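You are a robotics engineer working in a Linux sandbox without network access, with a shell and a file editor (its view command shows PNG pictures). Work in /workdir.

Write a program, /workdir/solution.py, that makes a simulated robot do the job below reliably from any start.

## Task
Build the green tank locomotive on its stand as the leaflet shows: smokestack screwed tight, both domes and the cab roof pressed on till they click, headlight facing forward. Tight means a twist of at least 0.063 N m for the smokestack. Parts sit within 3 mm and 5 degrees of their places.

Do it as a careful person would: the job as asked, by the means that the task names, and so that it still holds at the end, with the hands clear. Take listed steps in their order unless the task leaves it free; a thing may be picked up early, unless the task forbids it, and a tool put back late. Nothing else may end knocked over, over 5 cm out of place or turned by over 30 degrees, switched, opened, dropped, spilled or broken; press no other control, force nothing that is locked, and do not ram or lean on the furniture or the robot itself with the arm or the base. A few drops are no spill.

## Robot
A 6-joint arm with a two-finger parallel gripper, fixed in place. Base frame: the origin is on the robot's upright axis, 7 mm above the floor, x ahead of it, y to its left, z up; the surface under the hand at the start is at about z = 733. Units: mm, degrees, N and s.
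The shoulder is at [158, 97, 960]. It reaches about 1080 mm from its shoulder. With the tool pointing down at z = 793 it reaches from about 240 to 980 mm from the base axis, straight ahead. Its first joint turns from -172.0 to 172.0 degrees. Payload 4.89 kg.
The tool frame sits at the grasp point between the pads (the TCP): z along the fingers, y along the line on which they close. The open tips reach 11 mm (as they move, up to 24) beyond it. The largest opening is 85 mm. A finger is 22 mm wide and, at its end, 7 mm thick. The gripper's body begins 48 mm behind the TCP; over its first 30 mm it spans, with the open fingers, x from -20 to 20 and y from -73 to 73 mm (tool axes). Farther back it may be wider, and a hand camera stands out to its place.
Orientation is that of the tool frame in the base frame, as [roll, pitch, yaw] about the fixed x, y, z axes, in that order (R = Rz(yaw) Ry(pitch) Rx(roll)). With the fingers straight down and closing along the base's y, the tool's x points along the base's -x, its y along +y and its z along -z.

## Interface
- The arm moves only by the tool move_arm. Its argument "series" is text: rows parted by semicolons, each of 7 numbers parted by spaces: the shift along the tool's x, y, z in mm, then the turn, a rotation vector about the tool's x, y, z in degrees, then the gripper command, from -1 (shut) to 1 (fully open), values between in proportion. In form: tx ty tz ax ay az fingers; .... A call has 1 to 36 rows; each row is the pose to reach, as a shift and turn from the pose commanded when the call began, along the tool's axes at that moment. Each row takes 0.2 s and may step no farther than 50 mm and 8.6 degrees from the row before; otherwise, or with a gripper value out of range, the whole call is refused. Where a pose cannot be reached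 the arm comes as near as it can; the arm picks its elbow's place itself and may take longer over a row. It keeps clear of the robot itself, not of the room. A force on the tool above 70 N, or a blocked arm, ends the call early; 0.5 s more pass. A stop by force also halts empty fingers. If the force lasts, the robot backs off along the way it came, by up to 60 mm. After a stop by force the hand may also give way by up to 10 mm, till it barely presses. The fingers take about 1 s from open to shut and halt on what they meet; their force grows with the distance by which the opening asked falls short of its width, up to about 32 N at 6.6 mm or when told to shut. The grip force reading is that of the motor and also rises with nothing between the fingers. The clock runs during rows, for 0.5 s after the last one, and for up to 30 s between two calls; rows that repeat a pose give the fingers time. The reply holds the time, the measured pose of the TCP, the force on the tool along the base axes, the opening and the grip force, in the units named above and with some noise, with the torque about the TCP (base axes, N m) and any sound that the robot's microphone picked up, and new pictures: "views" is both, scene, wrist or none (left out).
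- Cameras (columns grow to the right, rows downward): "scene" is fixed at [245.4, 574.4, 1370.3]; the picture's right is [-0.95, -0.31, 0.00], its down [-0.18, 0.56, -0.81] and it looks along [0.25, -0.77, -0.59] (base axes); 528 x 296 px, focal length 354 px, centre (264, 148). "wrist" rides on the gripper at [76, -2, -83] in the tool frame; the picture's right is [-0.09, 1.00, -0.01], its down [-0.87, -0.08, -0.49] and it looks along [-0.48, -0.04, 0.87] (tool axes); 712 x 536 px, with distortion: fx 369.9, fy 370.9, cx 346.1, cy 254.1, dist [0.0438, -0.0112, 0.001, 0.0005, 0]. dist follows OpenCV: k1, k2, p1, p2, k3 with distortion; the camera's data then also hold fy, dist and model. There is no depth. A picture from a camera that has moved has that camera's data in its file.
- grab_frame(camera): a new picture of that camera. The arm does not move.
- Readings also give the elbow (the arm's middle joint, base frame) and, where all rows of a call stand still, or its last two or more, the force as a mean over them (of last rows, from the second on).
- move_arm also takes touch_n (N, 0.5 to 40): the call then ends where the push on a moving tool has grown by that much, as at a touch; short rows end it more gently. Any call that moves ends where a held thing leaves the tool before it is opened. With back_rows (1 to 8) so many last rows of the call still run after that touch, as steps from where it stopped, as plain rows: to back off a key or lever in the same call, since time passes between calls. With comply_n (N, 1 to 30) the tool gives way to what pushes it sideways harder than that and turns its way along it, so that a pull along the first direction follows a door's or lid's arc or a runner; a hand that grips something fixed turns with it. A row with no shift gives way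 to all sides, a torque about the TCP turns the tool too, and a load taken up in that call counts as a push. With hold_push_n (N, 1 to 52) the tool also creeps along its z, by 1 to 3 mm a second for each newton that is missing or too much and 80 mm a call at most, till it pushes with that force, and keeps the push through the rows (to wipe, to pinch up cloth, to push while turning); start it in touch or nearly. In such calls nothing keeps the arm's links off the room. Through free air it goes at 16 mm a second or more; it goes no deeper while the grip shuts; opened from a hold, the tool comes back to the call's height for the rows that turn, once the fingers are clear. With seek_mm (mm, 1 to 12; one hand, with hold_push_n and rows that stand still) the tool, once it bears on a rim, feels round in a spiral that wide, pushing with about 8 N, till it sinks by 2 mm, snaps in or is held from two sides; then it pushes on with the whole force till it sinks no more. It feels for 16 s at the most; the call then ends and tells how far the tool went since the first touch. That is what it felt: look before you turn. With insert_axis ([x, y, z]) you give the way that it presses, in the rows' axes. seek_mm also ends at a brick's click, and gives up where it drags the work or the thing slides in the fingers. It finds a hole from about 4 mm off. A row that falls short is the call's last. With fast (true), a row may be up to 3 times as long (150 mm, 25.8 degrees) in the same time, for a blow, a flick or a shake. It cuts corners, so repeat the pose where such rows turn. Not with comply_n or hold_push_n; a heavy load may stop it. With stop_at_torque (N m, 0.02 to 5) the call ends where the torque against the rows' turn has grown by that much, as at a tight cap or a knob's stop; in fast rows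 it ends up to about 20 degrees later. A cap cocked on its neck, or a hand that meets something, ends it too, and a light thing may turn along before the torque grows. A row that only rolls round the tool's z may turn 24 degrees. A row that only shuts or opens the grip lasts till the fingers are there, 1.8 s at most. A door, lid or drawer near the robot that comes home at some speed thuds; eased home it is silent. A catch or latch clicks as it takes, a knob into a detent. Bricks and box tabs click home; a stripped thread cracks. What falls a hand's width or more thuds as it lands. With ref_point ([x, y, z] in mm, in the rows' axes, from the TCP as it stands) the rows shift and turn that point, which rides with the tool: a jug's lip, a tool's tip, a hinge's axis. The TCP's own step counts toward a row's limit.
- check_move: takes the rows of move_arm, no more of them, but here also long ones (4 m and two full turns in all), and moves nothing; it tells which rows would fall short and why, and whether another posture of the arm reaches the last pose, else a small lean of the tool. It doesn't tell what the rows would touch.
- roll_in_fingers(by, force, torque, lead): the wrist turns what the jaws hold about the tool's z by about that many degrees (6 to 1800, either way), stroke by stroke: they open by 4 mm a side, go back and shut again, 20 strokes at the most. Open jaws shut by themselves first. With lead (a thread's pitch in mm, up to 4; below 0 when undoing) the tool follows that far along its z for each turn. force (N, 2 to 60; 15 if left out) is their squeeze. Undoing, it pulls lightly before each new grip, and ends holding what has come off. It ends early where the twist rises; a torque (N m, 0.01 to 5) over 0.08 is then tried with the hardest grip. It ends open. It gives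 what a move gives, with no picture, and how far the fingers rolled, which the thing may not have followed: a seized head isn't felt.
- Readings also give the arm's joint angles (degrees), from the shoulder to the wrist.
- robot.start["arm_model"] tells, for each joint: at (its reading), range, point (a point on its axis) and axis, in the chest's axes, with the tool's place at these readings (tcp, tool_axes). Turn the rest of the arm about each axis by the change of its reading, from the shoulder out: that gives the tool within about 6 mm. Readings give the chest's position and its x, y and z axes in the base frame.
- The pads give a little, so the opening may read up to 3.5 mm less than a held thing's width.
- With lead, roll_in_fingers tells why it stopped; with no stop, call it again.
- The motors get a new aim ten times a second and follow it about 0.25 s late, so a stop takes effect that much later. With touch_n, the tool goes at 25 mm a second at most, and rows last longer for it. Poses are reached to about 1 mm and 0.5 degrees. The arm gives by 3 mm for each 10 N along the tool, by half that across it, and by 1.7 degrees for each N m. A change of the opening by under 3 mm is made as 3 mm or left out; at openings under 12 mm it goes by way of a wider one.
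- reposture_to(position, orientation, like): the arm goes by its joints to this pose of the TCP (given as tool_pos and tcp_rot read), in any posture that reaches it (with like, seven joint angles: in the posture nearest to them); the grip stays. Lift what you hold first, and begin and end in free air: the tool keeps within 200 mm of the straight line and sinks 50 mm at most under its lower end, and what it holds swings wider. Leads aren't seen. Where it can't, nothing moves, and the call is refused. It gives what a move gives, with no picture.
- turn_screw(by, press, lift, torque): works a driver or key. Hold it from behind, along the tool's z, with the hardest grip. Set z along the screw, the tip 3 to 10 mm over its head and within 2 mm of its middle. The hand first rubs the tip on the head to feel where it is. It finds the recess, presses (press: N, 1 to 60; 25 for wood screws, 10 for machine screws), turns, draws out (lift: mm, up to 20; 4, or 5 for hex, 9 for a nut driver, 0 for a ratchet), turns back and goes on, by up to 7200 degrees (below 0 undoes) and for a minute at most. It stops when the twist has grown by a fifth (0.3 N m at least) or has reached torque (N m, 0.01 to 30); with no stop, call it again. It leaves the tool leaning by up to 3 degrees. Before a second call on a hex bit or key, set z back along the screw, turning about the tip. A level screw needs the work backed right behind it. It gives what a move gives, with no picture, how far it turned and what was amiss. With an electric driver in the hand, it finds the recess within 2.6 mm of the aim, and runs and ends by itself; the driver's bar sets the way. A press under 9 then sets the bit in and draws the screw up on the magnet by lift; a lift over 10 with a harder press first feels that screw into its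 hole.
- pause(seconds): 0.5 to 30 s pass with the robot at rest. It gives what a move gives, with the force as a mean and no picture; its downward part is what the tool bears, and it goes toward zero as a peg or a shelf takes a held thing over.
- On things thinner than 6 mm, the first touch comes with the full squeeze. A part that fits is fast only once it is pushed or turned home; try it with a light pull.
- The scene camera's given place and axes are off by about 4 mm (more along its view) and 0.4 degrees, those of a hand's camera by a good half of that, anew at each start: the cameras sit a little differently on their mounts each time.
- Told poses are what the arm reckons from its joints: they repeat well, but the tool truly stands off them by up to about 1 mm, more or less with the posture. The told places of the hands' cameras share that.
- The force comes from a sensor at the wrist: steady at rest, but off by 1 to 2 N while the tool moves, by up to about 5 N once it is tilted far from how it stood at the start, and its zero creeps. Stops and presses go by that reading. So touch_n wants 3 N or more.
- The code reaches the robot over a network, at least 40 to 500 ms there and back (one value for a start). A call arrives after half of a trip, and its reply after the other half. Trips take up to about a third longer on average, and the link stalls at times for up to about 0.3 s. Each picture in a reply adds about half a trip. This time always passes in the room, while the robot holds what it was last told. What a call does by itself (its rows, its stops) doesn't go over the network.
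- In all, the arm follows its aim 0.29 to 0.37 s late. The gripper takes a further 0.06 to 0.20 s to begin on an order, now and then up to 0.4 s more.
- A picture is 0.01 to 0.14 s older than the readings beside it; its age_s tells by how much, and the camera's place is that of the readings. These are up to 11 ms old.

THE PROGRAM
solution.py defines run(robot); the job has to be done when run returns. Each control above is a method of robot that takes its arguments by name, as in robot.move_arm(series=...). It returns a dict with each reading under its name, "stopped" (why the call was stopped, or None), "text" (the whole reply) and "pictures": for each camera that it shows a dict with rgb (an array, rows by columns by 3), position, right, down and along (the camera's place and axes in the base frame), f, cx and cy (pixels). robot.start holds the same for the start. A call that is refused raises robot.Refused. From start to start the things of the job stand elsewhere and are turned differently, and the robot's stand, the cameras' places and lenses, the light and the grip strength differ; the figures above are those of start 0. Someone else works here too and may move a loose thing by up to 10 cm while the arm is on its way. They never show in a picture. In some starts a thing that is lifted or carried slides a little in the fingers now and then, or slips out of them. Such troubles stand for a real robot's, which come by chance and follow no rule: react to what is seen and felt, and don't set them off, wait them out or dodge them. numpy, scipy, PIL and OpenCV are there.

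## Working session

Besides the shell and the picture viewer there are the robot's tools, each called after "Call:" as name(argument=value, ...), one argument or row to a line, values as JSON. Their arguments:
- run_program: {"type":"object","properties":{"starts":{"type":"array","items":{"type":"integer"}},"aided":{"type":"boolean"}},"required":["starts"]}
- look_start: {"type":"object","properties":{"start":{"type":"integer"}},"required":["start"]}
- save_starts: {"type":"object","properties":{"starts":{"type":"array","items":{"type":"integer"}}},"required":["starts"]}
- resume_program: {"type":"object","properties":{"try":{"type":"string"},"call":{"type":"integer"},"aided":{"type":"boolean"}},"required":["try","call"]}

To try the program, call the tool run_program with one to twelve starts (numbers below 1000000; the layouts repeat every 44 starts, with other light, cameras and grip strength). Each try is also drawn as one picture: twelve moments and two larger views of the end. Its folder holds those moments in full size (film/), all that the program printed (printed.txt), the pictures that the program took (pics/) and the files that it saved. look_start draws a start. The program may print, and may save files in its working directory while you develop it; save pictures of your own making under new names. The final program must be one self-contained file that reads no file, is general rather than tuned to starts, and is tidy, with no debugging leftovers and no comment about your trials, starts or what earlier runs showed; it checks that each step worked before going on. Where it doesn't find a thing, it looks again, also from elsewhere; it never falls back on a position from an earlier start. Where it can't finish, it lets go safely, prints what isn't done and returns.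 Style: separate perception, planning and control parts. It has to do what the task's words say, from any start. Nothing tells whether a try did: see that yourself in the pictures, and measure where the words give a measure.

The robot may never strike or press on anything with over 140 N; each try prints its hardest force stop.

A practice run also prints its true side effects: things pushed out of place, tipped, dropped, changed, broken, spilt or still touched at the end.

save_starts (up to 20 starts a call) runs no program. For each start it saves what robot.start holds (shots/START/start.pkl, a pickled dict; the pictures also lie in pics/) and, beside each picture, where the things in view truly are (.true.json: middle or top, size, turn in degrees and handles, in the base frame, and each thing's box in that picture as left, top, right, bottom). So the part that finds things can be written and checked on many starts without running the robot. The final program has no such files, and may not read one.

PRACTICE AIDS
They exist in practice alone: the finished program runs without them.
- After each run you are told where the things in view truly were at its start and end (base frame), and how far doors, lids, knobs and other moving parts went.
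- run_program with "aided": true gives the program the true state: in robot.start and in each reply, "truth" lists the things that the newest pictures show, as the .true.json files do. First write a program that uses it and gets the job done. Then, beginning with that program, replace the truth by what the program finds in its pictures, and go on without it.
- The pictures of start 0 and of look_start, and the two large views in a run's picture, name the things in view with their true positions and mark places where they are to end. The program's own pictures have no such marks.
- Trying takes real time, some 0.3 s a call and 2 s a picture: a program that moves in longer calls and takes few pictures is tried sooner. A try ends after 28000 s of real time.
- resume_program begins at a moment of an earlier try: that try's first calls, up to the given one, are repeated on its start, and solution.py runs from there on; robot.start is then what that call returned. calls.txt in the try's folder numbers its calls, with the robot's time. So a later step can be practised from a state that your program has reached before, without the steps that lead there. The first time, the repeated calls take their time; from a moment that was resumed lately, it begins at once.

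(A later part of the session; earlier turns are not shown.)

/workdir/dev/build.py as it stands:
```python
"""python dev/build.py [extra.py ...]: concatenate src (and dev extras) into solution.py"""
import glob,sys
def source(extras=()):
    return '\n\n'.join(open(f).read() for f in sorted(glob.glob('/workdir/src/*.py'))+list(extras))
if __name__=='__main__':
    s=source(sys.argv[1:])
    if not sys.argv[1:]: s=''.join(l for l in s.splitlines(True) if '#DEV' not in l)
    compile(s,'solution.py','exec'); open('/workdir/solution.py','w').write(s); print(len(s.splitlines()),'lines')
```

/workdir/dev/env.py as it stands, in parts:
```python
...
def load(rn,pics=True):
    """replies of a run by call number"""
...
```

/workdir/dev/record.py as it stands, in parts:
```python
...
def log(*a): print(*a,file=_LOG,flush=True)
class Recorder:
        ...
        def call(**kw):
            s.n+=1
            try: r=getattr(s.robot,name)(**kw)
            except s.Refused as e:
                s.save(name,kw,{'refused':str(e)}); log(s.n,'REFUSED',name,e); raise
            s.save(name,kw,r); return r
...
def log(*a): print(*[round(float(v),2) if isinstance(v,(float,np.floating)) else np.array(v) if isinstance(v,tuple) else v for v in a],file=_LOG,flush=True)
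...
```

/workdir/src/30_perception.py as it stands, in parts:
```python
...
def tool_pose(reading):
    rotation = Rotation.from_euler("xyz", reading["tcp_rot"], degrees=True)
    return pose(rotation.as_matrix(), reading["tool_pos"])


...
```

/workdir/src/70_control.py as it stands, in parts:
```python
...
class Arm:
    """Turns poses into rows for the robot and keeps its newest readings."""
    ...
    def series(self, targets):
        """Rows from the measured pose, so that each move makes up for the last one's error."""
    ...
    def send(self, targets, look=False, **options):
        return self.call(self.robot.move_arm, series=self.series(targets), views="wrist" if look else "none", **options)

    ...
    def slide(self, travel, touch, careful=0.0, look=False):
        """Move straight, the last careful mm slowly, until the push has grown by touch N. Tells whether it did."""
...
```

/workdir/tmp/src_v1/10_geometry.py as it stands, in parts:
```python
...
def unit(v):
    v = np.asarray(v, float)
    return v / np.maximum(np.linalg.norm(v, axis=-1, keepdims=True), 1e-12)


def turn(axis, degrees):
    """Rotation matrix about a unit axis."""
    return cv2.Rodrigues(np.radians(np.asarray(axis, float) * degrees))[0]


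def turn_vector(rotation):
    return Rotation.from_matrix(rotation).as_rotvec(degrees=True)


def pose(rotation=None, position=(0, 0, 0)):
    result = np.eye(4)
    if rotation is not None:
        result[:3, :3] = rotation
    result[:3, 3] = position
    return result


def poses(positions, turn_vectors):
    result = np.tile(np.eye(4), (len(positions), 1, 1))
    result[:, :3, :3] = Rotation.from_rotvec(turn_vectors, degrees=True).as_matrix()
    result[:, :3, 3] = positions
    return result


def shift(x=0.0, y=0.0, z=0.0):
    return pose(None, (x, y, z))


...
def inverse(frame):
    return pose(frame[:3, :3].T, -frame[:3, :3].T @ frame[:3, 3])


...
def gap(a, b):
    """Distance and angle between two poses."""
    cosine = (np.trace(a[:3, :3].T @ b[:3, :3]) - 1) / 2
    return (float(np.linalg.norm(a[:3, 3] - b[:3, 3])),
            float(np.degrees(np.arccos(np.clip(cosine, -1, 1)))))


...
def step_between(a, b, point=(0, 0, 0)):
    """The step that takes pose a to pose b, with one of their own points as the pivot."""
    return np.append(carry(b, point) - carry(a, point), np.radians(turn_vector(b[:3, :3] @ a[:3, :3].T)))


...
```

```bash
cd /workdir && cat > dev/exp_replay.py <<'E'
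def _run(robot):
    f=open('/workdir/runs/017_start10/rec.pkl','rb'); C={}
    while True:
        try: n,name,kw,r=_pk.load(f)
        except Exception: break
        C[n]=(name,kw,r)
    def tr(n,r): log(n,r['tool_pos'],r['ft_force'],r['width'],r.get('stopped'),[(o['name'],o['centre'],o.get('turn',o.get('yaw'))) for o in r.get('truth',[]) if o['name'] in('side tank','green boiler')])
    tr(166,robot.start)
    for n in range(167,176):
        name,kw,r0=C[n]
        if name!='move_arm': continue
        r=robot.move_arm(**dict(kw,views='both')); log('  was',r0['tool_pos'],r0['ft_force'],r0['width'],len(kw['series'].split(';'))); tr(n,r)
    arm=Arm(robot,None); arm.reading=r; arm.opening=49
    arm.slide(40*Z,20); base=arm.tool; rng=np.random.default_rng(0)
    for size in (0.5,0.8,1.2,2.0):
        for k in range(10):
            d=turn(Z,rng.uniform(0,360))@X*size; a=arm.tool; t=pose(base[:3,:3],(*(a[:2,3]+d[:2]),base[2,3]))
            arm.send([shift(z=3)@a]+[shift(z=3)@t]*2); b=arm.tool
            arm.send([shift(z=z)@t for z in (2,1,0,0)],touch_n=5); c=arm.tool
            log(size,d[:2],'up',step_between(t,b)[:3],'down',step_between(t,c)*(1,1,1,57,57,57))
E
python dev/build.py dev/record.py dev/exp_replay.py; sed -n 164,176p runs/017_start10/calls.txt
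```

```text
2236 lines
164 433.9 s move_arm
165 436.6 s move_arm
166 440.8 s move_arm
167 442.9 s move_arm
168 445.4 s move_arm
169 445.7 s check_move
170 452.2 s move_arm
171 455.2 s move_arm
172 457.9 s move_arm
173 464.0 s move_arm
174 465.9 s move_arm
175 469.0 s move_arm
176 469.4 s check_move
```

Call:
resume_program(
  try="017_start10",
  call=166,
  aided=true,
)

```text
start 10: the program ran to its end; ended at 598 s after 89 calls; force stops 0; side effects: none; picture: runs/018_start10/film.png
truly, at the start (base frame, mm): red driving wheelset middle [455.0, -242.0, 761.0], turned -10.0 degrees; red driving wheelset middle [304.0, -322.0, 757.0], turned -141.0 degrees; red driving wheelset middle [604.0, -172.0, 761.0], turned -77.0 degrees; can motor middle [315.0, -635.0, 764.0], turned 113.0 degrees; cylinder block middle [234.0, -607.0, 757.0], turned -147.0 degrees; running board middle [356.0, -428.0, 758.0], turned -128.0 degrees; side tank middle [516.0, -269.0, 760.0], turned -170.0 degrees; side tank middle [652.0, -308.0, 760.0], turned -118.0 degrees; green boiler middle [65.0, -614.0, 770.0], turned -94.0 degrees; green cab middle [163.0, -737.0, 770.0], turned -128.0 degrees; coal bunker middle [470.0, -573.0, 760.0], turned -48.0 degrees; cab roof middle [137.0, -548.0, 754.0], turned 42.0 degrees; smokestack middle [352.0, -318.0, 755.0], turned 17.0 degrees; brass steam dome middle [252.0, -514.0, 756.0], turned -44.0 degrees; tank locomotive kit board middle [388.0, -468.0, 745.0], turned -137.0 degrees; locomotive frame stand middle [422.0, -504.0, 776.0], turned -137.0 degrees
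truly, at the end (base frame, mm): running board middle [422.0, -504.0, 793.0], turned -137.0 degrees; side tank middle [404.0, -488.0, 812.0], turned -137.0 degrees; side tank middle [436.0, -522.0, 812.0], turned -136.0 degrees; green boiler middle [440.0, -486.0, 821.0], turned -137.0 degrees; green cab middle [163.0, -737.0, 770.0], turned -128.0 degrees; coal bunker middle [470.0, -573.0, 760.0], turned -48.0 degrees; red headlight middle [227.0, -412.0, 754.0], turned 104.0 degrees; cab roof middle [137.0, -548.0, 754.0], turned 42.0 degrees; smokestack middle [353.0, -320.0, 754.0], turned -59.0 degrees; green sand dome middle [302.0, -585.0, 754.0], turned -117.0 degrees; locomotive frame stand middle [422.0, -504.0, 776.0], turned -137.0 degrees; tank locomotive kit board middle [388.0, -468.0, 745.0], turned -137.0 degrees; tank locomotive leaflet middle [611.0, -694.0, 871.0], turned -135.0 degrees
```

```bash
cd /workdir && cut -c1-250 runs/018_start10/log.txt
```

```text
166 [66.2, -597.8, 787.2] [-0.2, 0.2, 1.2] 49.3 None [('side tank', [404.0, -488.0, 812.0], -137.0), ('side tank', [436.0, -522.0, 812.0], -136.0), ('green boiler', [65.0, -614.0, 770.0], -94.0)]
  was [66.4, -597.9, 787.3] [-0.1, -0.9, 0.8] 32.8 3
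167 [66.2, -597.7, 787.3] [0.4, -0.7, 1.0] 32.8 None [('side tank', [404.0, -488.0, 812.0], -137.0), ('side tank', [436.0, -522.0, 812.0], -136.0), ('green boiler', [65.0, -614.0, 770.0], -94.0)]
  was [66.4, -597.3, 807.1] [0.0, -0.1, -2.7] 32.8 6
168 [66.3, -597.2, 807.3] [-0.3, -0.2, -2.5] 32.8 None [('side tank', [404.0, -488.0, 812.0], -137.0), ('side tank', [436.0, -522.0, 812.0], -136.0), ('green boiler', [65.0, -613.0, 789.0], -94.0)]
  was [451.1, -474.9, 873.5] [-0.6, -0.4, -2.1] 32.8 28
170 [451.1, -475.1, 874.0] [-0.1, -0.7, -2.7] 32.8 None [('side tank', [404.0, -488.0, 812.0], -137.0), ('side tank', [436.0, -522.0, 812.0], -136.0), ('green boiler', [440.0, -486.0, 856.0], -137.0)]
  was [450.6, -475.1, 873.1] [-0.3, -0.1, -2.7] 32.8 9
171 [451.1, -475.0, 873.0] [0.0, -0.4, -2.4] 32.8 None [('side tank', [404.0, -488.0, 812.0], -137.0), ('side tank', [436.0, -522.0, 812.0], -136.0), ('green boiler', [440.0, -486.0, 855.0], -137.0)]
  was [451.2, -474.8, 871.9] [0.3, -0.1, -1.9] 32.8 9
172 [451.3, -474.5, 872.3] [-0.1, -0.7, -2.0] 32.8 None [('side tank', [404.0, -488.0, 812.0], -137.0), ('side tank', [436.0, -522.0, 812.0], -136.0), ('green boiler', [440.0, -486.0, 855.0], -137.0)]
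  was [451.2, -475.0, 838.9] [-0.3, -0.4, -1.6] 32.8 29
173 [451.5, -475.0, 838.7] [0.0, 0.1, -2.1] 32.8 stopped in row 28: the force on the tool changed by as much as was asked; the commanded pose now lies on the row's line, as far along as the tool got [('side tank', [404.0, -488.0, 812.0], -137.0), ('s
  was [451.2, -475.1, 838.9] [-0.3, -0.4, 0.9] 49.3 3
174 [451.5, -475.0, 838.8] [-0.1, 0.0, 0.3] 49.3 None [('side tank', [404.0, -488.0, 812.0], -137.0), ('side tank', [436.0, -522.0, 812.0], -136.0), ('green boiler', [440.0, -486.0, 821.0], -137.0)]
  was [451.4, -474.7, 881.3] [0.5, -0.6, 0.2] 49.3 11
175 [451.5, -474.7, 880.5] [0.2, -0.2, 0.2] 49.3 None [('side tank', [404.0, -488.0, 812.0], -137.0), ('side tank', [436.0, -522.0, 812.0], -136.0), ('green boiler', [440.0, -486.0, 821.0], -137.0)]
0.5 [-0.33 -0.38] up [-0.57 -0.32  3.1 ] down [0.13 0.08 0.4  0.   0.   0.  ]
0.5 [-0.06  0.5 ] up [ 0.16 -0.5   2.4 ] down [ 0.06 -0.5   0.5   0.    0.    0.  ]
0.5 [0.48 0.13] up [0.42 0.67 2.9 ] down [-0.38 -0.03 -0.3   0.    0.    0.  ]
0.5 [0.5  0.05] up [-0.3   0.05  2.8 ] down [0.2  0.45 0.8  0.   0.   0.  ]
0.5 [ 0.19 -0.46] up [ 0.51 -0.14  2.9 ] down [-0.89 -0.14 -0.3   0.    0.    0.  ]
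0.5 [ 0.43 -0.26] up [ 0.27 -0.34  2.7 ] down [ 0.27 -0.44  0.9   0.    0.    0.  ]
0.5 [-0.39 -0.31] up [0.19 0.61 2.6 ] down [-0.61 -0.39 -0.5   0.    0.    0.  ]
0.5 [-0.06 -0.5 ] up [0.06 0.6  2.8 ] down [0.46 0.1  0.9  0.   0.   0.  ]
0.5 [-0.48 -0.14] up [-0.42 -0.36  2.6 ] down [0.58 0.14 0.2  0.   0.   0.  ]
0.5 [ 0.46 -0.2 ] up [-0.66  0.2   3.1 ] down [-0.06 -0.4   0.    0.    0.    0.  ]
0.8 [ 0.32 -0.73] up [ 0.18 -0.27  2.9 ] down [-0.02 -0.17  0.1   0.    0.    0.  ]
0.8 [0.8  0.01] up [0.4  0.79 2.2 ] down [ 0.2  -0.81  0.5   0.    0.    0.  ]
0.8 [ 0.5  -0.62] up [-0.7   0.82  2.5 ] down [ 0.1  -0.18  0.5   0.    0.    0.  ]
0.8 [0.78 0.17] up [ 0.32 -0.17  2.8 ] down [ 0.12 -0.17  0.    0.    0.    0.  ]
0.8 [-0.1  -0.79] up [-0.4  -0.01  3.  ] down [-0.3   0.39  0.6   0.    0.    0.  ]
0.8 [0.36 0.71] up [ 0.54 -0.21  2.4 ] down [ 0.44 -0.11  0.1   0.    0.    0.  ]
0.8 [ 0.52 -0.61] up [-0.32  0.51  3.3 ] down [ 0.28 -0.09  0.    0.    0.    0.  ]
0.8 [-0.77 -0.21] up [-0.13 -0.39  3.  ] down [-0.23 -0.39 -0.4   0.    0.    0.  ]
0.8 [-0.25  0.76] up [-0.35  0.04  2.9 ] down [0.25 0.44 0.2  0.   0.   0.  ]
0.8 [-0.71  0.37] up [ 0.71 -0.47  3.3 ] down [-0.89  0.13  0.1   0.    0.    0.  ]
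1.2 [1.18 0.21] up [0.12 0.89 2.9 ] down [ 0.22 -0.41 -0.1   0.    0.    0.  ]
1.2 [0.85 0.84] up [ 0.05 -0.14  2.7 ] down [ 0.05 -0.04  0.    0.    0.    0.  ]
1.2 [-0.57 -1.05] up [-0.33  0.45  2.9 ] down [ 0.47 -0.25  0.1   0.    0.    0.  ]
1.2 [-0.72 -0.96] up [-0.08  0.56  3.  ] down [ 0.32 -0.64  0.1   0.    0.    0.  ]
1.2 [-0.9 -0.8] up [-0.5 -0.   3.1] down [-0.3  0.1  0.2  0.   0.   0. ]
1.2 [-0.89  0.8 ] up [ 0.19 -0.1   2.9 ] down [ 0.19 -0.1   0.3   0.    0.    0.  ]
1.2 [ 1.2  -0.02] up [ 0.3  -0.28  2.6 ] down [-0.2   0.52  0.5   0.    0.    0.  ]
1.2 [ 1.19 -0.14] up [-0.09 -0.06  2.7 ] down [ 0.11 -0.16 -0.2   0.    0.    0.  ]
1.2 [-0.47 -1.1 ] up [ 0.17 -0.1   3.2 ] down [ 0.07  0.2  -0.6   0.    0.    0.  ]
1.2 [-0.7  -0.97] up [-0.8   0.07  3.6 ] down [ 0.5   0.17 -0.3   0.    0.    0.  ]
2.0 [-0.75 -1.85] up [-0.25 -0.45  2.8 ] down [ 0.15  0.25 -0.1   0.    0.    0.  ]
2.0 [-1.53  1.29] up [-0.37 -0.49  3.1 ] down [0.33 0.21 0.2  0.   0.   0.  ]
2.0 [1.32 1.5 ] up [-0.22  0.4   3.  ] down [ 0.18 -0.3  -0.3   0.    0.    0.  ]
2.0 [-0.36 -1.97] up [0.36 0.67 3.6 ] down [-0.14 -0.53 -0.3   0.    0.    0.  ]
2.0 [-1.97 -0.32] up [-0.33  0.12  3.6 ] down [-0.33  0.12 -0.6   0.    0.    0.  ]
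2.0 [-0.74  1.86] up [0.64 0.24 3.4 ] down [-0.06 -0.36 -0.6   0.    0.    0.  ]
2.0 [-1.99  0.18] up [-0.21  0.32  3.5 ] down [-0.11  0.42 -0.7   0.    0.    0.  ]
2.0 [ 1.54 -1.28] up [-0.34 -0.52  3.2 ] down [0.16 0.08 0.6  0.   0.   0.  ]
2.0 [ 1.83 -0.81] up [ 0.37 -0.49  3.  ] down [-0.33  0.41 -0.1   0.    0.    0.  ]
2.0 [-1.25  1.56] up [0.35 0.24 2.7 ] down [0.25 0.04 0.4  0.   0.   0.  ]
END 89 353.63
```

```bash
cd /workdir/dev && cat > t12.py <<'E'
from env import *
R=load('018_start10'); ns=[n for n in R if n>=9]
cmd=tool_pose(R[ns[0]]); o=cmd.copy(); print(cmd[:3,:3]); pc=cmd; pm=cmd
for n in ns[1:45]:
    row=np.array(R[n]['kw']['series'].split(';')[-1].split(),float); cmd=cmd@poses([row[:3]],[row[3:6]])[0]; m=tool_pose(R[n])
    print(n,'cmd',cmd[:3,3]-o[:3,3],'meas',m[:3,3]-o[:3,3],'err',m[:3,3]-cmd[:3,3],'dcmd',(cmd-pc)[:3,3],'dmeas',(m-pm)[:3,3],'row',row[:3]); pc,pm=cmd,m
E
python t12.py
```

```text
[[ 0.73  0.68  0.01]
 [ 0.68 -0.73  0.  ]
 [ 0.01  0.   -1.  ]]
10 cmd [-0.33 -0.38  3.  ] meas [-0.9 -0.7  3.1] err [-0.57 -0.32  0.1 ] dcmd [-0.33 -0.38  3.  ] dmeas [-0.9 -0.7  3.1] row [-0.48  0.06 -3.  ]
11 cmd [ 0.25 -0.06 -0.1 ] meas [-0.2 -0.3  0.4] err [-0.45 -0.24  0.5 ] dcmd [ 0.57  0.32 -3.1 ] dmeas [ 0.7  0.4 -2.7] row [0.62 0.15 3.1 ]
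12 cmd [0.19 0.44 2.5 ] meas [-0.1 -0.3  2.4] err [-0.29 -0.74 -0.1 ] dcmd [-0.06  0.5   2.6 ] dmeas [0.1 0.  2. ] row [ 0.31 -0.4  -2.6 ]
13 cmd [0.02 0.93 0.1 ] meas [-0.2 -0.3  0.5] err [-0.22 -1.23  0.4 ] dcmd [-0.16  0.5  -2.4 ] dmeas [-0.1  0.  -1.9] row [ 0.21 -0.48  2.4 ]
14 cmd [0.51 1.06 2.6 ] meas [0.7 0.5 2.9] err [ 0.19 -0.56  0.3 ] dcmd [0.48 0.13 2.5 ] dmeas [0.9 0.8 2.4] row [ 0.45  0.24 -2.5 ]
15 cmd [ 0.09  0.39 -0.3 ] meas [-0.1 -0.2 -0.3] err [-0.19 -0.59  0.  ] dcmd [-0.42 -0.67 -2.9 ] dmeas [-0.8 -0.7 -3.2] row [-0.78  0.2   2.9 ]
16 cmd [0.59 0.44 3.  ] meas [ 0.1 -0.1  2.8] err [-0.49 -0.54 -0.2 ] dcmd [0.5  0.05 3.3 ] dmeas [0.2 0.1 3.1] row [ 0.42  0.31 -3.3 ]
17 cmd [0.89 0.39 0.2 ] meas [0.6 0.3 0.8] err [-0.29 -0.09  0.6 ] dcmd [ 0.3  -0.05 -2.8 ] dmeas [ 0.5  0.4 -2. ] row [0.17 0.23 2.8 ]
18 cmd [ 1.08 -0.07  2.4 ] meas [ 1.3 -0.3  2.9] err [ 0.22 -0.23  0.5 ] dcmd [ 0.19 -0.46  2.2 ] dmeas [ 0.7 -0.6  2.1] row [-0.16  0.47 -2.2 ]
19 cmd [ 0.57  0.07 -0.5 ] meas [-0.1 -0.3 -0.3] err [-0.67 -0.37  0.2 ] dcmd [-0.51  0.14 -2.9 ] dmeas [-1.4  0.  -3.2] row [-0.29 -0.45  2.9 ]
20 cmd [ 1.   -0.19  2.8 ] meas [ 0.6 -0.9  2.7] err [-0.4  -0.71 -0.1 ] dcmd [ 0.43 -0.26  3.3 ] dmeas [ 0.7 -0.6  3. ] row [ 0.15  0.49 -3.3 ]
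21 cmd [0.73 0.15 0.1 ] meas [ 0.6 -1.   0.9] err [-0.13 -1.15  0.8 ] dcmd [-0.27  0.34 -2.7 ] dmeas [ 0.  -0.1 -1.8] row [ 0.02 -0.44  2.7 ]
22 cmd [ 0.34 -0.16  2.2 ] meas [ 0.4 -0.7  2.6] err [ 0.06 -0.54  0.4 ] dcmd [-0.39 -0.31  2.1 ] dmeas [-0.2  0.3  1.7] row [-0.49 -0.04 -2.1 ]
23 cmd [ 0.14 -0.77 -0.4 ] meas [-0.4 -1.7 -0.5] err [-0.54 -0.93 -0.1 ] dcmd [-0.19 -0.61 -2.6 ] dmeas [-0.8 -1.  -3.1] row [-0.57  0.31  2.6 ]
24 cmd [ 0.08 -1.27  3.1 ] meas [-0.4 -1.6  2.8] err [-0.48 -0.33 -0.3 ] dcmd [-0.06 -0.5   3.5 ] dmeas [0.  0.1 3.3] row [-0.37  0.32 -3.5 ]
25 cmd [ 0.01 -1.86  0.3 ] meas [ 0.  -2.1  0.9] err [-0.01 -0.24  0.6 ] dcmd [-0.06 -0.6  -2.8 ] dmeas [ 0.4 -0.5 -1.9] row [-0.47  0.39  2.8 ]
26 cmd [-0.47 -2.    2.4 ] meas [-0.9 -2.6  2.6] err [-0.43 -0.6   0.2 ] dcmd [-0.48 -0.14  2.1 ] dmeas [-0.9 -0.5  1.7] row [-0.43 -0.23 -2.1 ]
27 cmd [-0.05 -1.63 -0.2 ] meas [ 0.1 -2.1  0.2] err [ 0.15 -0.47  0.4 ] dcmd [ 0.42  0.36 -2.6 ] dmeas [ 1.   0.5 -2.4] row [0.54 0.01 2.6 ]
28 cmd [ 0.41 -1.83  2.6 ] meas [-0.1 -2.1  3.1] err [-0.51 -0.27  0.5 ] dcmd [ 0.46 -0.2   2.8 ] dmeas [-0.2  0.   2.9] row [ 0.21  0.46 -2.8 ]
29 cmd [ 1.07 -2.03 -0.5 ] meas [ 0.5 -2.7  0. ] err [-0.57 -0.67  0.5 ] dcmd [ 0.66 -0.2  -3.1 ] dmeas [ 0.6 -0.6 -3.1] row [0.33 0.59 3.1 ]
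30 cmd [ 1.39 -2.76  2.5 ] meas [ 1.  -3.7  2.9] err [-0.39 -0.94  0.4 ] dcmd [ 0.32 -0.73  3.  ] dmeas [ 0.5 -1.   2.9] row [-0.25  0.76 -3.  ]
31 cmd [ 1.21 -2.5  -0.4 ] meas [ 0.8 -3.6  0.1] err [-0.41 -1.1   0.5 ] dcmd [-0.18  0.27 -2.9 ] dmeas [-0.2  0.1 -2.8] row [ 0.04 -0.32  2.9 ]
32 cmd [ 2.01 -2.48  2.5 ] meas [ 2.  -2.8  2.2] err [-0.01 -0.32 -0.3 ] dcmd [0.8  0.01 2.9 ] dmeas [1.2 0.8 2.1] row [ 0.61  0.54 -2.9 ]
33 cmd [ 1.61 -3.27  0.3 ] meas [ 1.8 -4.4  0.5] err [ 0.19 -1.13  0.2 ] dcmd [-0.4  -0.79 -2.2 ] dmeas [-0.2 -1.6 -1.7] row [-0.84  0.3   2.2 ]
34 cmd [ 2.11 -3.89  2.8 ] meas [ 1.6 -4.2  2.5] err [-0.51 -0.31 -0.3 ] dcmd [ 0.5  -0.62  2.5 ] dmeas [-0.2  0.2  2. ] row [-0.05  0.8  -2.5 ]
35 cmd [ 2.81 -4.72  0.3 ] meas [ 2.4 -5.2  0.5] err [-0.41 -0.48  0.2 ] dcmd [ 0.7  -0.82 -2.5 ] dmeas [ 0.8 -1.  -2. ] row [-0.07  1.08  2.5 ]
36 cmd [ 3.59 -4.55  2.8 ] meas [ 3.5 -5.2  2.8] err [-0.09 -0.65  0.  ] dcmd [0.78 0.17 2.5 ] dmeas [1.1 0.  2.3] row [ 0.7   0.42 -2.5 ]
37 cmd [ 3.28 -4.38 -0.  ] meas [ 3.3 -5.2  0. ] err [ 0.02 -0.82  0.  ] dcmd [-0.32  0.17 -2.8 ] dmeas [-0.2  0.  -2.8] row [-0.13 -0.34  2.8 ]
38 cmd [ 3.17 -5.18  3.  ] meas [ 2.8 -6.   3. ] err [-0.37 -0.82  0.  ] dcmd [-0.1  -0.79  3.  ] dmeas [-0.5 -0.8  3. ] row [-0.6   0.52 -3.  ]
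39 cmd [ 3.57 -5.17 -0.  ] meas [ 2.9 -5.6  0.6] err [-0.67 -0.43  0.6 ] dcmd [ 0.4   0.01 -3.  ] dmeas [ 0.1  0.4 -2.4] row [0.28 0.26 3.  ]
40 cmd [ 3.93 -4.46  2.4 ] meas [ 3.8 -5.1  2.4] err [-0.13 -0.64  0.  ] dcmd [0.36 0.71 2.4 ] dmeas [0.9 0.5 1.8] row [ 0.76 -0.27 -2.4 ]
41 cmd [ 3.39 -4.24 -0.  ] meas [ 3.7 -5.   0.1] err [ 0.31 -0.76  0.1 ] dcmd [-0.54  0.21 -2.4 ] dmeas [-0.1  0.1 -2.3] row [-0.26 -0.53  2.4 ]
42 cmd [ 3.92 -4.85  2.9 ] meas [ 3.9 -5.1  3.3] err [-0.02 -0.25  0.4 ] dcmd [ 0.52 -0.61  2.9 ] dmeas [ 0.2 -0.1  3.2] row [-0.02  0.8  -2.9 ]
43 cmd [ 4.24 -5.36 -0.4 ] meas [ 4.5 -5.7  0. ] err [ 0.26 -0.34  0.4 ] dcmd [ 0.32 -0.51 -3.3 ] dmeas [ 0.6 -0.6 -3.3] row [-0.13  0.58  3.3 ]
44 cmd [ 3.47 -5.56  2.6 ] meas [ 3.6 -6.3  3. ] err [ 0.13 -0.74  0.4 ] dcmd [-0.77 -0.21  3.  ] dmeas [-0.9 -0.6  3. ] row [-0.69 -0.37 -3.  ]
45 cmd [ 3.59 -5.17 -0.4 ] meas [ 3.5 -6.3 -0.4] err [-0.09 -1.13  0.  ] dcmd [ 0.13  0.39 -3.  ] dmeas [-0.1  0.  -3.4] row [ 0.35 -0.21  3.  ]
46 cmd [ 3.35 -4.41  3.  ] meas [ 2.9 -5.5  2.9] err [-0.45 -1.09 -0.1 ] dcmd [-0.25  0.76  3.4 ] dmeas [-0.6  0.8  3.3] row [ 0.36 -0.72 -3.4 ]
47 cmd [ 3.7  -4.45  0.1 ] meas [ 3.5 -5.1  0.2] err [-0.2  -0.65  0.1 ] dcmd [ 0.35 -0.04 -2.9 ] dmeas [ 0.6  0.4 -2.7] row [0.22 0.27 2.9 ]
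48 cmd [ 2.99 -4.07  2.9 ] meas [ 3.5 -5.2  3.3] err [ 0.51 -1.13  0.4 ] dcmd [-0.71  0.37  2.8 ] dmeas [ 0.  -0.1  3.1] row [-0.25 -0.75 -2.8 ]
49 cmd [ 2.29 -3.6  -0.4 ] meas [ 1.9 -4.6  0.1] err [-0.39 -1.    0.5 ] dcmd [-0.71  0.47 -3.3 ] dmeas [-1.6  0.6 -3.2] row [-0.21 -0.83  3.3 ]
50 cmd [ 3.47 -3.39  2.5 ] meas [ 3.2 -3.5  2.9] err [-0.27 -0.11  0.4 ] dcmd [1.18 0.21 2.9 ] dmeas [1.3 1.1 2.8] row [ 1.02  0.66 -2.89]
51 cmd [ 3.35 -4.27 -0.4 ] meas [ 3.3 -4.8 -0.1] err [-0.05 -0.53  0.3 ] dcmd [-0.12 -0.89 -2.9 ] dmeas [ 0.1 -1.3 -3. ] row [-0.71  0.56  2.9 ]
52 cmd [ 4.2  -3.43  2.7 ] meas [ 4.2 -4.1  2.7] err [-0.   -0.67 -0.  ] dcmd [0.85 0.84 3.1 ] dmeas [0.9 0.7 2.8] row [ 1.22 -0.03 -3.09]
53 cmd [ 4.15 -3.28  0.  ] meas [ 4.2 -4.   0. ] err [ 0.05 -0.72 -0.  ] dcmd [-0.05  0.14 -2.7 ] dmeas [ 0.   0.1 -2.7] row [ 0.05 -0.14  2.7 ]
```

```bash
cd /workdir/dev && cat > t12.py <<'E'
from env import *
A=[];B=[]
for d in sorted(glob.glob('/workdir/runs/01[67]_*')):
    R=load(d.split('/')[-1]); ms=[n for n in R if 'tool_pos' in R[n] and R[n]['call']!='check_move']
    for q,p,n in zip(ms,ms[1:],ms[2:]):
        if R[n]['call']!='move_arm' or R[p]['call']!='move_arm': continue
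        rows=np.array([r.split() for r in R[n]['kw']['series'].split(';')],float); prows=R[p]['kw']['series'].split(';')
        d=inverse(tool_pose(R[p]))@tool_pose(R[n]); got=np.append(d[:3,3],turn_vector(d[:3,:3]))
        settle=lambda L:len(L)==9 and L[0]==L[2] and L[2]!=L[3]
        if settle(R[n]['kw']['series'].split(';')): A.append([settle(prows),*(rows[0]-rows[-1])[:6],*(got-rows[-1,:6])])
        elif R[n]['kw'].get('touch_n')==6 and not R[n]['stopped'] and abs(rows[-1,:2]).max()<2: B.append([settle(prows),*rows[-1,:6],*got])
A=np.array(A);B=np.array(B); print(len(A),len(B))
for prev in (0,1):
  for k in (0,1):
    for lo,hi in ((0,1),(1,2),(2,2.6),(2.6,3.2),(3.2,9)):
        m=(A[:,0]==prev)&(abs(A[:,1+k])>=lo)&(abs(A[:,1+k])<hi)
        if m.sum()>3: e=A[m,7+k]*np.sign(A[m,1+k]); print('after settle' if prev else 'first',k,lo,hi,m.sum(),'mean',e.mean().round(2),'sd',e.std().round(2))
  for k in (3,4,5):
    for lo,hi in ((0,.5),(.5,1),(1,1.5),(1.5,3)):
        m=(A[:,0]==prev)&(abs(A[:,1+k])>=lo)&(abs(A[:,1+k])<hi)
        if m.sum()>3: e=A[m,7+k]*np.sign(A[m,1+k]); print('after settle' if prev else 'first',k,lo,hi,m.sum(),'mean',e.mean().round(2),'sd',e.std().round(2))
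for k in (0,1,3,4,5): print(k,np.histogram(B[:,7+k],np.arange(-1.5,1.51,.2))[0])
for k in (0,1): print(np.corrcoef(B[:,1+k],B[:,7+k])[0,1],B[:,1+k].std(),(B[:,7+k]-B[:,1+k]).std())
E
python t12.py
```

```text
421 180
first 0 0 1 52 mean 0.04 sd 0.39
first 0 1 2 22 mean 0.04 sd 0.27
first 0 2 2.6 14 mean -0.01 sd 0.38
first 0 2.6 3.2 38 mean 0.02 sd 0.33
first 0 3.2 9 150 mean -0.04 sd 0.31
first 1 0 1 131 mean -0.04 sd 0.32
first 1 1 2 24 mean 0.02 sd 0.31
first 1 2 2.6 30 mean 0.03 sd 0.28
first 1 2.6 3.2 22 mean 0.17 sd 0.32
first 1 3.2 9 69 mean 0.05 sd 0.39
first 3 0 0.5 50 mean -0.01 sd 0.14
first 3 0.5 1 26 mean 0.01 sd 0.15
first 3 1 1.5 34 mean 0.04 sd 0.19
first 3 1.5 3 166 mean 0.02 sd 0.17
first 4 0 0.5 131 mean 0.02 sd 0.18
first 4 0.5 1 26 mean 0.01 sd 0.19
first 4 1 1.5 39 mean 0.09 sd 0.15
first 4 1.5 3 80 mean 0.05 sd 0.2
first 5 0.5 1 5 mean 0.01 sd 0.19
first 5 1 1.5 264 mean 0.06 sd 0.2
first 5 1.5 3 5 mean -0.04 sd 0.14
after settle 0 0 1 29 mean 0.05 sd 0.32
after settle 0 1 2 5 mean 0.04 sd 0.33
after settle 0 2.6 3.2 10 mean -0.0 sd 0.17
after settle 0 3.2 9 99 mean 0.01 sd 0.29
after settle 1 0 1 90 mean 0.01 sd 0.31
after settle 1 1 2 13 mean -0.09 sd 0.27
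after settle 1 2 2.6 4 mean 0.22 sd 0.17
after settle 1 2.6 3.2 7 mean -0.04 sd 0.15
after settle 1 3.2 9 31 mean -0.08 sd 0.31
after settle 3 0 0.5 29 mean -0.01 sd 0.22
after settle 3 0.5 1 5 mean 0.03 sd 0.25
after settle 3 1 1.5 8 mean -0.05 sd 0.15
after settle 3 1.5 3 103 mean -0.0 sd 0.16
after settle 4 0 0.5 91 mean 0.02 sd 0.15
after settle 4 0.5 1 11 mean -0.0 sd 0.2
after settle 4 1 1.5 6 mean 0.0 sd 0.2
after settle 4 1.5 3 37 mean -0.03 sd 0.18
after settle 5 1 1.5 145 mean -0.02 sd 0.2
0 [ 0  2  4 12 11 25 23 26 34 16 15  5  4  2  1]
1 [ 1  2  4  6 16 24 27 27 22 22 11  7  8  1  0]
3 [  0   0   0   0   0   1   4 174   1   0   0   0   0   0   0]
4 [  0   0   0   0   0   0   1 178   1   0   0   0   0   0   0]
5 [  0   0   0   0   0   0   0 180   0   0   0   0   0   0   0]
0.8016584082459344 0.35083330412597746 0.3025443013525678
0.7963779804334754 0.34779277616753485 0.32419864178089774
```

```bash
cd /workdir/dev && cat >> t12.py <<'E'
x=B[:,1:3].ravel(); y=B[:,7:9].ravel()
for lo,hi in ((0,.06),(.06,.15),(.15,.3),(.3,.5),(.5,1)):
    m=(abs(x)>=lo)&(abs(x)<hi); print(lo,hi,m.sum(),(y[m]-x[m]).std().round(2),np.sort(y[m]*np.sign(x[m]))[::max(1,m.sum()//24)].round(1))
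E
python t12.py | tail -5
```

```text
  0.2  0.2  0.3  0.3  0.3  0.3  0.4  0.4  0.4  0.5]
0.06 0.15 86 0.29 [-0.5 -0.4 -0.3 -0.3 -0.2 -0.2 -0.2 -0.1 -0.1 -0.1 -0.   0.   0.1  0.1  0.1  0.1  0.2  0.2  0.2  0.3  0.3  0.3  0.4  0.4  0.4  0.5  0.5  0.6  0.7]
0.15 0.3 78 0.34 [-0.5 -0.3 -0.2 -0.2 -0.   0.   0.   0.1  0.1  0.1  0.2  0.2  0.2  0.3  0.3  0.3  0.4  0.4  0.5  0.5  0.6  0.6  0.6  0.7  0.8  0.9]
0.3 0.5 88 0.33 [-0.5 -0.1  0.   0.1  0.1  0.1  0.1  0.2  0.2  0.2  0.3  0.3  0.3  0.3  0.4  0.4  0.4  0.5  0.5  0.5  0.6  0.6  0.6  0.7  0.8  0.8  0.9  1.   1.   1.4]
0.5 1 64 0.31 [0.1 0.3 0.3 0.4 0.4 0.4 0.4 0.5 0.5 0.5 0.6 0.6 0.6 0.6 0.7 0.7 0.7 0.7 0.7 0.8 0.8 0.9 0.9 0.9 0.9 1.  1.  1.1 1.1 1.3 1.3 1.6]
```

```bash
cd /workdir/dev && cat > t12.py <<'E'
from env import *
R=load('017_start6'); cmd=tool_pose(R[0])
for n in range(1,100):
    r=R[n]
    if r['call']!='move_arm': continue
    rows=np.array([q.split() for q in r['kw']['series'].split(';')],float); old=cmd; cmd=cmd@poses(rows[-1:,:3],rows[-1:,3:6])[0]; m=tool_pose(r)
    if r['stopped']:
        u=unit(cmd[:3,3]-old[:3,3]); cmd=shift(*(u*((m-cmd)[:3,3]@u)))@cmd
    d=inverse(cmd)@m; print(n,len(rows),round(gap(old,cmd)[0]),d[:3,3],turn_vector(d[:3,:3]),(r['stopped'] or '')[-60:])
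E
python t12.py
```

```text
2 9 266 [-0.47 -0.16 -0.52] [ 0.23  0.04 -0.2 ] 
4 8 220 [ 0.29  0.01 -0.52] [-0.01 -0.03  0.1 ] 
6 8 220 [-0.14 -0.09 -0.23] [ 0.   -0.09  0.  ] 
8 8 220 [0.04 0.22 0.25] [-0.17 -0.16 -0.2 ] 
10 7 170 [0.02 0.26 0.43] [-0.19 -0.02 -0.1 ] 
12 8 220 [-0.59  0.24  0.04] [0.3  0.01 0.  ] 
14 8 220 [0.22 0.16 0.05] [ 0.1  -0.05  0.  ] 
16 8 220 [-0.29  0.3  -0.49] [-0.1  -0.11  0.  ] 
18 16 331 [-0.24  0.05 -0.34] [-0.14  0.14  0.04] 
20 16 60 [-0.67  0.13 -0.12] [-0.03 -0.12  0.14] 
22 10 81 [-0.67 -0.32 -0.3 ] [-0.    0.02 -0.03] 
24 10 77 [-0.39 -0.    0.01] [-0.17 -0.05  0.06] 
26 16 72 [-0.7   0.13 -0.45] [-0.31  0.31 -0.1 ] 
28 16 30 [0.36 0.05 0.02] [0.01 0.26 0.07] 
30 36 249 [-0.58 -0.21 -0.49] [-0.16  0.02  0.02] 
32 20 30 [-0.53 -0.02  0.28] [-0.17  0.15  0.05] 
34 14 40 [ 0.1   0.2  -0.07] [ 0.1  -0.03 -0.15] 
35 17 42 [-0.16 -0.02 -0.61] [ 0.1  -0.03 -0.15] 
36 3 0 [-0.06 -0.04 -0.71] [ 0.1  -0.03 -0.15] 
37 6 20 [ 0.16  0.06 -0.01] [ 0.1  -0.03 -0.15] 
39 24 299 [-0.17  0.41 -0.43] [-0.03  0.1   0.18] 
40 9 2 [ 0.22  0.7  -0.03] [0.03 0.24 0.08] 
41 9 1 [-0.35  0.52 -0.11] [-0.11  0.28 -0.11] 
42 9 1 [-0.22  0.37 -0.2 ] [-0.05  0.32  0.09] 
43 22 24 [ 0.39  0.9  -0.  ] [-0.05  0.32  0.09] ose now lies on the row's line, as far along as the tool got
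44 3 0 [-0.01  0.32  0.3 ] [-0.05  0.22  0.09] 
45 11 42 [-0.24 -0.06 -0.1 ] [-0.05  0.32  0.09] 
47 24 343 [-0.16  0.1   0.21] [-0.09  0.13  0.  ] 
49 20 31 [0.37 0.49 0.47] [ 0.02  0.22 -0.14] 
51 10 40 [-0.29  0.15  0.41] [ 0.27 -0.01  0.1 ] 
52 9 2 [-0.15 -0.07 -0.21] [-0.15  0.06 -0.25] 
53 17 43 [-0.38 -0.51 -0.11] [-0.15  0.06 -0.25] 
54 3 0 [-0.38 -0.51 -0.31] [-0.15  0.06 -0.25] 
55 6 20 [-0.69 -0.02 -0.01] [-0.15  0.06 -0.25] 
57 28 302 [0.13 0.54 0.23] [ 0.13  0.05 -0.13] 
58 9 3 [-0.09  0.12  0.34] [-0.2   0.02 -0.03] 
59 9 0 [-0.05  0.43  0.16] [-0.12 -0.02  0.08] 
60 22 24 [0.08 0.49 0.  ] [-0.12 -0.02  0.08] ose now lies on the row's line, as far along as the tool got
61 3 0 [0.08 0.49 0.  ] [-0.12 -0.02  0.08] 
62 11 42 [0.   1.19 0.11] [-0.12 -0.02  0.08] 
64 24 207 [ 0.15 -0.41  0.12] [-0.01  0.   -0.14] 
66 20 30 [-0.75  0.6   0.55] [-0.02  0.22 -0.04] 
68 7 40 [-0.52 -0.33 -0.17] [ 0.1  -0.01  0.3 ] 
69 9 1 [-0.93  0.38 -0.22] [-0.17  0.24 -0.12] 
70 17 42 [-0.91 -0.22  0.13] [-0.17  0.24 -0.12] 
71 3 0 [-0.71 -0.19  0.13] [-0.17  0.24 -0.12] 
72 6 20 [-0.5  -0.21 -0.47] [-0.17  0.24 -0.12] 
74 21 163 [-0.84  0.58 -0.09] [-0.16  0.09  0.11] 
75 9 2 [-0.11  0.91  0.25] [ 0.07  0.2  -0.24] 
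76 9 1 [-0.25  0.41  0.49] [-0.    0.1  -0.19] 
77 9 1 [-0.31  0.9   0.34] [-0.07  0.3  -0.04] 
78 22 24 [0.75 0.63 0.01] [-0.07  0.3  -0.04] ose now lies on the row's line, as far along as the tool got
79 3 0 [-0.8   0.55 -0.09] [-0.07  0.3  -0.04] 
80 11 42 [-0.72  0.73  0.31] [-0.07  0.3  -0.04] 
82 24 360 [ 0.45 -0.76  0.29] [ 0.24  0.03 -0.03] 
84 20 28 [-0.53  0.32  0.37] [ 0.12  0.13 -0.24] 
86 11 44 [-0.7  -0.25  0.72] [ 0.05  0.22 -0.03] 
87 9 1 [-0.92 -0.08  0.32] [-0.04 -0.21 -0.32] 
88 17 42 [-1.3  -0.18  0.72] [-0.04 -0.21 -0.32] 
89 3 0 [-1.3  -0.18  0.42] [-0.04 -0.22 -0.22] 
90 6 20 [-0.95 -0.21  0.22] [-0.04 -0.22 -0.22] 
92 30 398 [-0.4   0.65 -0.22] [-0.11 -0.02 -0.1 ] 
93 9 3 [-0.11  0.72  0.2 ] [-0.1   0.3  -0.29] 
94 9 1 [-0.25  1.05  0.43] [-0.08  0.22 -0.17] 
95 24 27 [-0.48  0.58  0.02] [-0.08  0.32 -0.17] ose now lies on the row's line, as far along as the tool got
96 3 0 [-0.48  0.58  0.02] [-0.08  0.32 -0.17] 
97 11 42 [-0.64  0.78  0.41] [-0.08  0.22 -0.17] 
99 24 226 [ 0.1  -0.71 -0.16] [-0.01 -0.2   0.03] 
```

```bash
cd /workdir && cat > dev/slid.py <<'E'
import sys,re,glob,numpy as np
np.set_printoptions(precision=1,suppress=True,linewidth=200)
def nums(l): return np.array(list(map(float,re.findall(r'-?\d+\.\d*(?:e[-+]\d+)?',l))))
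for f in sorted(sum([glob.glob(f'/workdir/runs/{p}*/log.txt') for p in sys.argv[1:]],[])):
    for l in open(f):
        if ' call ' in l: seat=l.split(' call')[0]
        if l.startswith('  hand'):
            h=nums(l)
            if h[13]-h[12]>0.085 or h[12]<0.42: print(f.split('/')[3][4:],seat,h[6:12],h[12:14].tolist())
E
python dev/slid.py 016 017;  sec(){ awk -v p="^$2 [0-9] call" '/ call [0-9]+ /{f=($0~p)} f' runs/$1/log.txt | grep -v hunted | cut -c1-${4:-170} | head -${3:-30}; }; grep -B9 -A8 "not seen" runs/017_start6/log.txt | cut -c1-150; echo; grep -m1 -B9 -A22 "not seen" runs/017_start4/log.txt | cut -c1-130; echo; grep -B6 -A3 "no free way" runs/017_start5/log.txt | cut -c1-130;  grep -m1 -B3 -A5 "cannot get" runs/017_start0/log.txt | cut -c1-130
```

```text
start16 coal bunker 0 [-0.7 -0.2  0.8  0.2  2.7  0.1] [0.61, 0.7]
start2 coal bunker 0 [ 0.1  0.  -0.7  0.2  2.2  0.2] [0.52, 0.62]
start2 steam dome 0 [ 1.2 -0.  -1.7 -0.   4.  -0. ] [0.62, 0.8]
start0 cab 0 [-1.3  0.2 -0.  -0.1 -1.9 -0.1] [0.51, 0.6]
start0 steam dome 0 [ 0.2  0.1 -0.8  0.1  4.3 -0. ] [0.63, 0.73]
start0 headlight 0 [-0.8  0.1  1.1 -0.   3.8  0.1] [0.63, 0.74]
start1 middle wheelset 0 [ 0.3  0.  -2.3 -0.1  4.2  0.3] [0.5, 0.61]
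start10 front wheelset 0 [ 2.1 -0.1  0.3 -0.9  2.  -0.1] [0.57, 0.68]
start10 steam dome 0 [ 0.3  0.1 -1.4  0.   6.3 -0. ] [0.62, 0.83]
start4 coal bunker 0 [-0.5  0.   1.1 -0.1  3.5  0. ] [0.54, 0.66]
start4 smokestack 2 [ 1.7  0.2  3.   0.2  4.  -0.3] [0.54, 0.67]
start4 smokestack 2 [ -2.8   0.2  -1.5   0.1 -13.8   0.1] [0.27, 0.87]
start5 coal bunker 0 [-0.4 -0.1  1.1  0.   2.6  0.1] [0.6, 0.69]
start6 cab 0 [-1.1  0.6 -0.7 -0.5 -2.1 -0.2] [0.45, 0.58]
start6 coal bunker 0 [-0.3  0.1  0.5 -0.   2.9  0. ] [0.57, 0.66]
start6 steam dome 0 [ 0.2 -0.  -0.7 -0.   4.4 -0. ] [0.69, 0.8]
start7 running board 0 [ 0.2  0.2  5.2 -0.5 -0.1 -0. ] [0.32, 0.81]
start7 coal bunker 0 [-0.7 -0.2  2.2  0.1  2.7  0.1] [0.55, 0.79]
start7 steam dome 0 [ 0.8 -0.3 -1.9  0.1  0.2  0. ] [0.63, 0.78]
start7 headlight 0 [-0.1  0.1  2.6 -0.1 -1.5  0.1] [0.36, 0.69]
sand dome 0 call 261 798.8
 located 0.94 [-226.31  -46.69    7.09] [-0. -0.  1.]
 plan 14.93 1.25 0.77 30.93 30.93 [-0.   0.  -1.   0.   0.  26.2]
  grip 14.93 14.8 29.0 [ 0.3 -0.3  0. ] [0.22 0.13 0.34]
  hand [-0.3   0.19  0.01  0.02 -0.26  0.03] [-0.36  0.2   0.09  0.04 -0.45  0.03] [0.89 0.89]
  hand [-0.16 -0.14 -0.12  0.01 -0.01 -0.  ] [-0.22 -0.36 -0.22  0.06 -1.84 -0.01] [0.62 0.69]
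  host [-0.15 -1.06  0.07  0.16  0.07  0.44] [  0.62 846.99]
  lowered [ 0.24 -0.48 -0.22  0.13 -0.07 -0.28] [ 0.1 -0.2  1.7] []
  seated sand dome 0.44 0.26 0.4 104.55
SETBACK it was not seen in its place
sand dome 1 call 278 844.0
  seated sand dome 1.17 0.29 0.48 178.74
  pressed [-0.4  0.8  6.6] True -0.57
steam dome 0 call 289 865.5
 located 0.76 [-353.61  100.53    9.54] [-0. -0.  1.]
 plan 17.73 1.17 0.56 33.73 33.73 [-0.   -0.   -1.    0.   -0.   26.52]
  grip 17.73 17.6 33.9 [0.2 0.3 0.4] [ 0.14  0.32 -0.09]
  hand [-0.3  -0.1   0.17  0.07 -0.76  0.06] [-0.42 -0.09  0.35  0.1  -1.26  0.06] [0.83 0.84]

 plan 52.1 0.66 0.29 68.1 68.1 [-0.  -0.  -1.   0.   0.  42.4]
  grip 52.1 51.9 86.8 [-0.5 -0.8  1.9] [ 0.57 -0.59  0.27]
  hand [-0.23 -0.03  0.37  0.67  0.7   0.13] [-0.32 -0.06  0.55  0.8   0.79  0.18] [0.54 0.54]
  hand [-0.08  0.21 -0.1   0.05  0.15  0.17] [-0.75  0.38 -0.77 -0.4  -2.08  0.03] [0.49 0.56]
  host [-0.84 -0.85  0.01 -0.06  0.02 -0.21] [  0.73 700.05]
  lowered [-0.03 -0.13 32.7   0.23 -0.17 -0.12] [-0.4 -0.1  0.6] []
  lowered [-0.03 -0.43 32.7   0.23 -0.17 -0.12] [-0.1 -0.4  0.6] []
  lowered [-0.83 -1.43  0.4  -0.2  -0.06 -0.22] [-0.4  0.1  1.2] ['stopped in row 3: it sank and bears again, or is held from two 
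  seated cab 1.53 1.56 0.39 1551.92
SETBACK it was not seen in its place
cab 1 call 198 610.5
  seated cab 1.07 0.55 0.57 3736.43
coal bunker 0 call 203 620.8
 located 0.78 [-321.63   57.93   12.05] [0.01 0.01 1.  ]
 plan 48.38 0.62 1.48 64.38 64.38 [ 0.   -0.   -1.   -4.    0.   29.11]
  grip 48.38 48.4 86.9 [-0.4  0.   0.4] [ 0.61  0.27 -0.29]
  hand [-0.23  0.01  0.05  0.08  0.19 -0.13] [-0.65  0.01  0.41  0.01  2.99 -0.07] [0.68 0.72]
  hand [ 0.32  0.02  0.22 -0.06  0.1   0.03] [-0.46  0.03  1.12 -0.14  3.54  0.03] [0.54 0.66]
  host [-0.93 -1.02 -0.07 -0.   -0.   -0.25] [  0.6  795.09]
  lowered [ 0.71  0.09 -0.62 -0.04  0.15 -0.18] [0.3 0.5 0.8] []
  seated coal bunker 1.48 0.25 0.64 420.05
smokestack 0 call 221 685.8
 located 0.76 [ 34.74 101.21   7.68] [1.   0.01 0.05]
 regrasp 14.89 0.86 0.09 30.89 30.89 [  1.    -0.     0.   -20.97   0.    15.35]
SETBACK it no longer lies where it was
smokestack 1 call 227 713.9
  hunted [('cab roof', 0.67), ('steam dome', 0.86), ('headlight', 0.62), ('sand dome', 0.8), ('smokestack', 0.33)]
 located 0.73 [82.1  49.1   7.59] [0.9  0.43 0.06]
SETBACK the hand cannot get at it
smokestack 2 call 236 734.9
  hunted [('cab roof', 0.67), ('steam dome', 0.73), ('headlight', 0.62), ('sand dome', 0.8), ('smokestack', 0.7)]
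 located 0.64 [81.88 49.21  7.92] [0.96 0.26 0.05]

  rolled None 970.0 -1.64 
  rolled the twist at the wrist rose to the torque asked for 67.0 -1.44 
  rolled the twist at the wrist rose to the torque asked for 7.0 -1.44 
sand dome 0 call 260 882.9
 located 0.73 [  11.71 -116.1    -2.02] [ 0.01 -0.01  1.  ]
 plan 14.83 10.07 1.89 30.83 30.83 [  0.26   0.    -0.97 -10.01   0.    27.92]
SETBACK the arm has no free way
sand dome 1 call 264 894.3
  hunted [('cab roof', 0.78), ('steam dome', 0.84), ('headlight', 0.65), ('sand dome', 0.89)]
 located 0.69 [  12.02 -115.98   -1.78] [0.01 0.02 1.  ]
  seated coal bunker 0.79 0.63 0.55 471.26
smokestack 0 call 211 609.3
 located 0.46 [-100.79 -153.62   -1.81] [ 1.   -0.    0.02]
SETBACK the hand cannot get at it
smokestack 1 call 231 649.2
  hunted [('cab roof', 0.63), ('steam dome', 0.84), ('sand dome', 0.91), ('headlight', 0.64), ('smokestack', 0.58)]
 located 0.52 [-101.02 -153.54   -1.55] [1.   0.01 0.01]
 regrasp 22.62 6.89 0.47 30.62 38.62 [  1.    -0.     0.   -18.33  10.    11.31]
  grip 22.62 22.7 31.5 [-0.6  0.4  0.2] [ 0.   -0.16  0.21]
```

```bash
cd /workdir && cat > dev/exp_roll.py <<'E'
def _run(robot):
    arm=Arm(robot,None); arm.opening=arm.width
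    def tr():
        r=robot.move_arm(series=arm.series([arm.tool]),views='both'); log('   ',[(o['name'],o['centre'],o.get('turn',o.get('yaw'))) for o in r.get('truth',[]) if o['name'] in('smokestack','locomotive frame stand')])
    tr()
    for force,torque,by in [(7,0.075,780)]+[(7,0.075,300)]*4+[(7,0.1,40)]*2:
        if torque<0.08 and arm.reading.get('stopped'): continue
        r=arm.call(robot.roll_in_fingers,by=by,force=force,torque=torque,lead=0.9); arm.opening=arm.width
        log(force,torque,r['time_s'],r['fingers rolled'],r['strokes'],r['stopped'],r['tool_pos'],r['ft_torque']); tr()
E
python dev/build.py dev/record.py dev/exp_roll.py
```

```text
2225 lines
```

Call:
resume_program(
  try="017_start4",
  call=291,
  aided=true,
)

```text
start 4: the program ran to its end; ended at 1081 s after 11 calls; force stops 0; side effects: the hand isn't clear of tank loco stack; picture: runs/019_start4/film.png
truly, at the start (base frame, mm): red driving wheelset middle [774.0, -347.0, 761.0], turned 136.0 degrees; red driving wheelset middle [811.0, -200.0, 761.0], turned 27.0 degrees; red driving wheelset middle [698.0, -246.0, 761.0], turned 161.0 degrees; can motor middle [556.0, -231.0, 764.0], turned 46.0 degrees; cylinder block middle [418.0, -330.0, 753.0], turned 76.0 degrees; running board middle [691.0, -128.0, 758.0], turned -19.0 degrees; side tank middle [608.0, -297.0, 760.0], turned 163.0 degrees; side tank middle [582.0, -194.0, 760.0], turned 6.0 degrees; green boiler middle [444.0, -482.0, 769.0], turned -107.0 degrees; green cab middle [360.0, -451.0, 769.0], turned 168.0 degrees; coal bunker middle [345.0, -633.0, 760.0], turned -177.0 degrees; cab roof middle [289.0, -537.0, 755.0], turned 143.0 degrees; smokestack middle [530.0,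 -351.0, 755.0], turned 157.0 degrees; tank locomotive kit board middle [544.0, -409.0, 746.0], turned -130.0 degrees
truly, at the end (base frame, mm): running board middle [569.0, -428.0, 791.0], turned -144.0 degrees; side tank middle [555.0, -412.0, 809.0], turned -145.0 degrees; side tank middle [581.0, -447.0, 809.0], turned 36.0 degrees; green boiler middle [589.0, -415.0, 817.0], turned -143.0 degrees; green cab middle [527.0, -460.0, 817.0], turned -144.0 degrees; red headlight middle [598.0, -548.0, 754.0], turned -90.0 degrees; cab roof middle [289.0, -537.0, 755.0], turned 143.0 degrees; smokestack middle [618.0, -393.0, 842.0], turned 129.0 degrees; green sand dome middle [357.0, -387.0, 746.0], turned 142.0 degrees; brass steam dome middle [630.0, -491.0, 757.0], turned -76.0 degrees; locomotive frame stand middle [570.0, -429.0, 775.0], turned -144.0 degrees; tank locomotive kit board middle [544.0, -409.0, 746.0], turned -130.0 degrees; tank locomotive leaflet middle [768.0, -619.0, 872.0], turned -137.0 degrees
```

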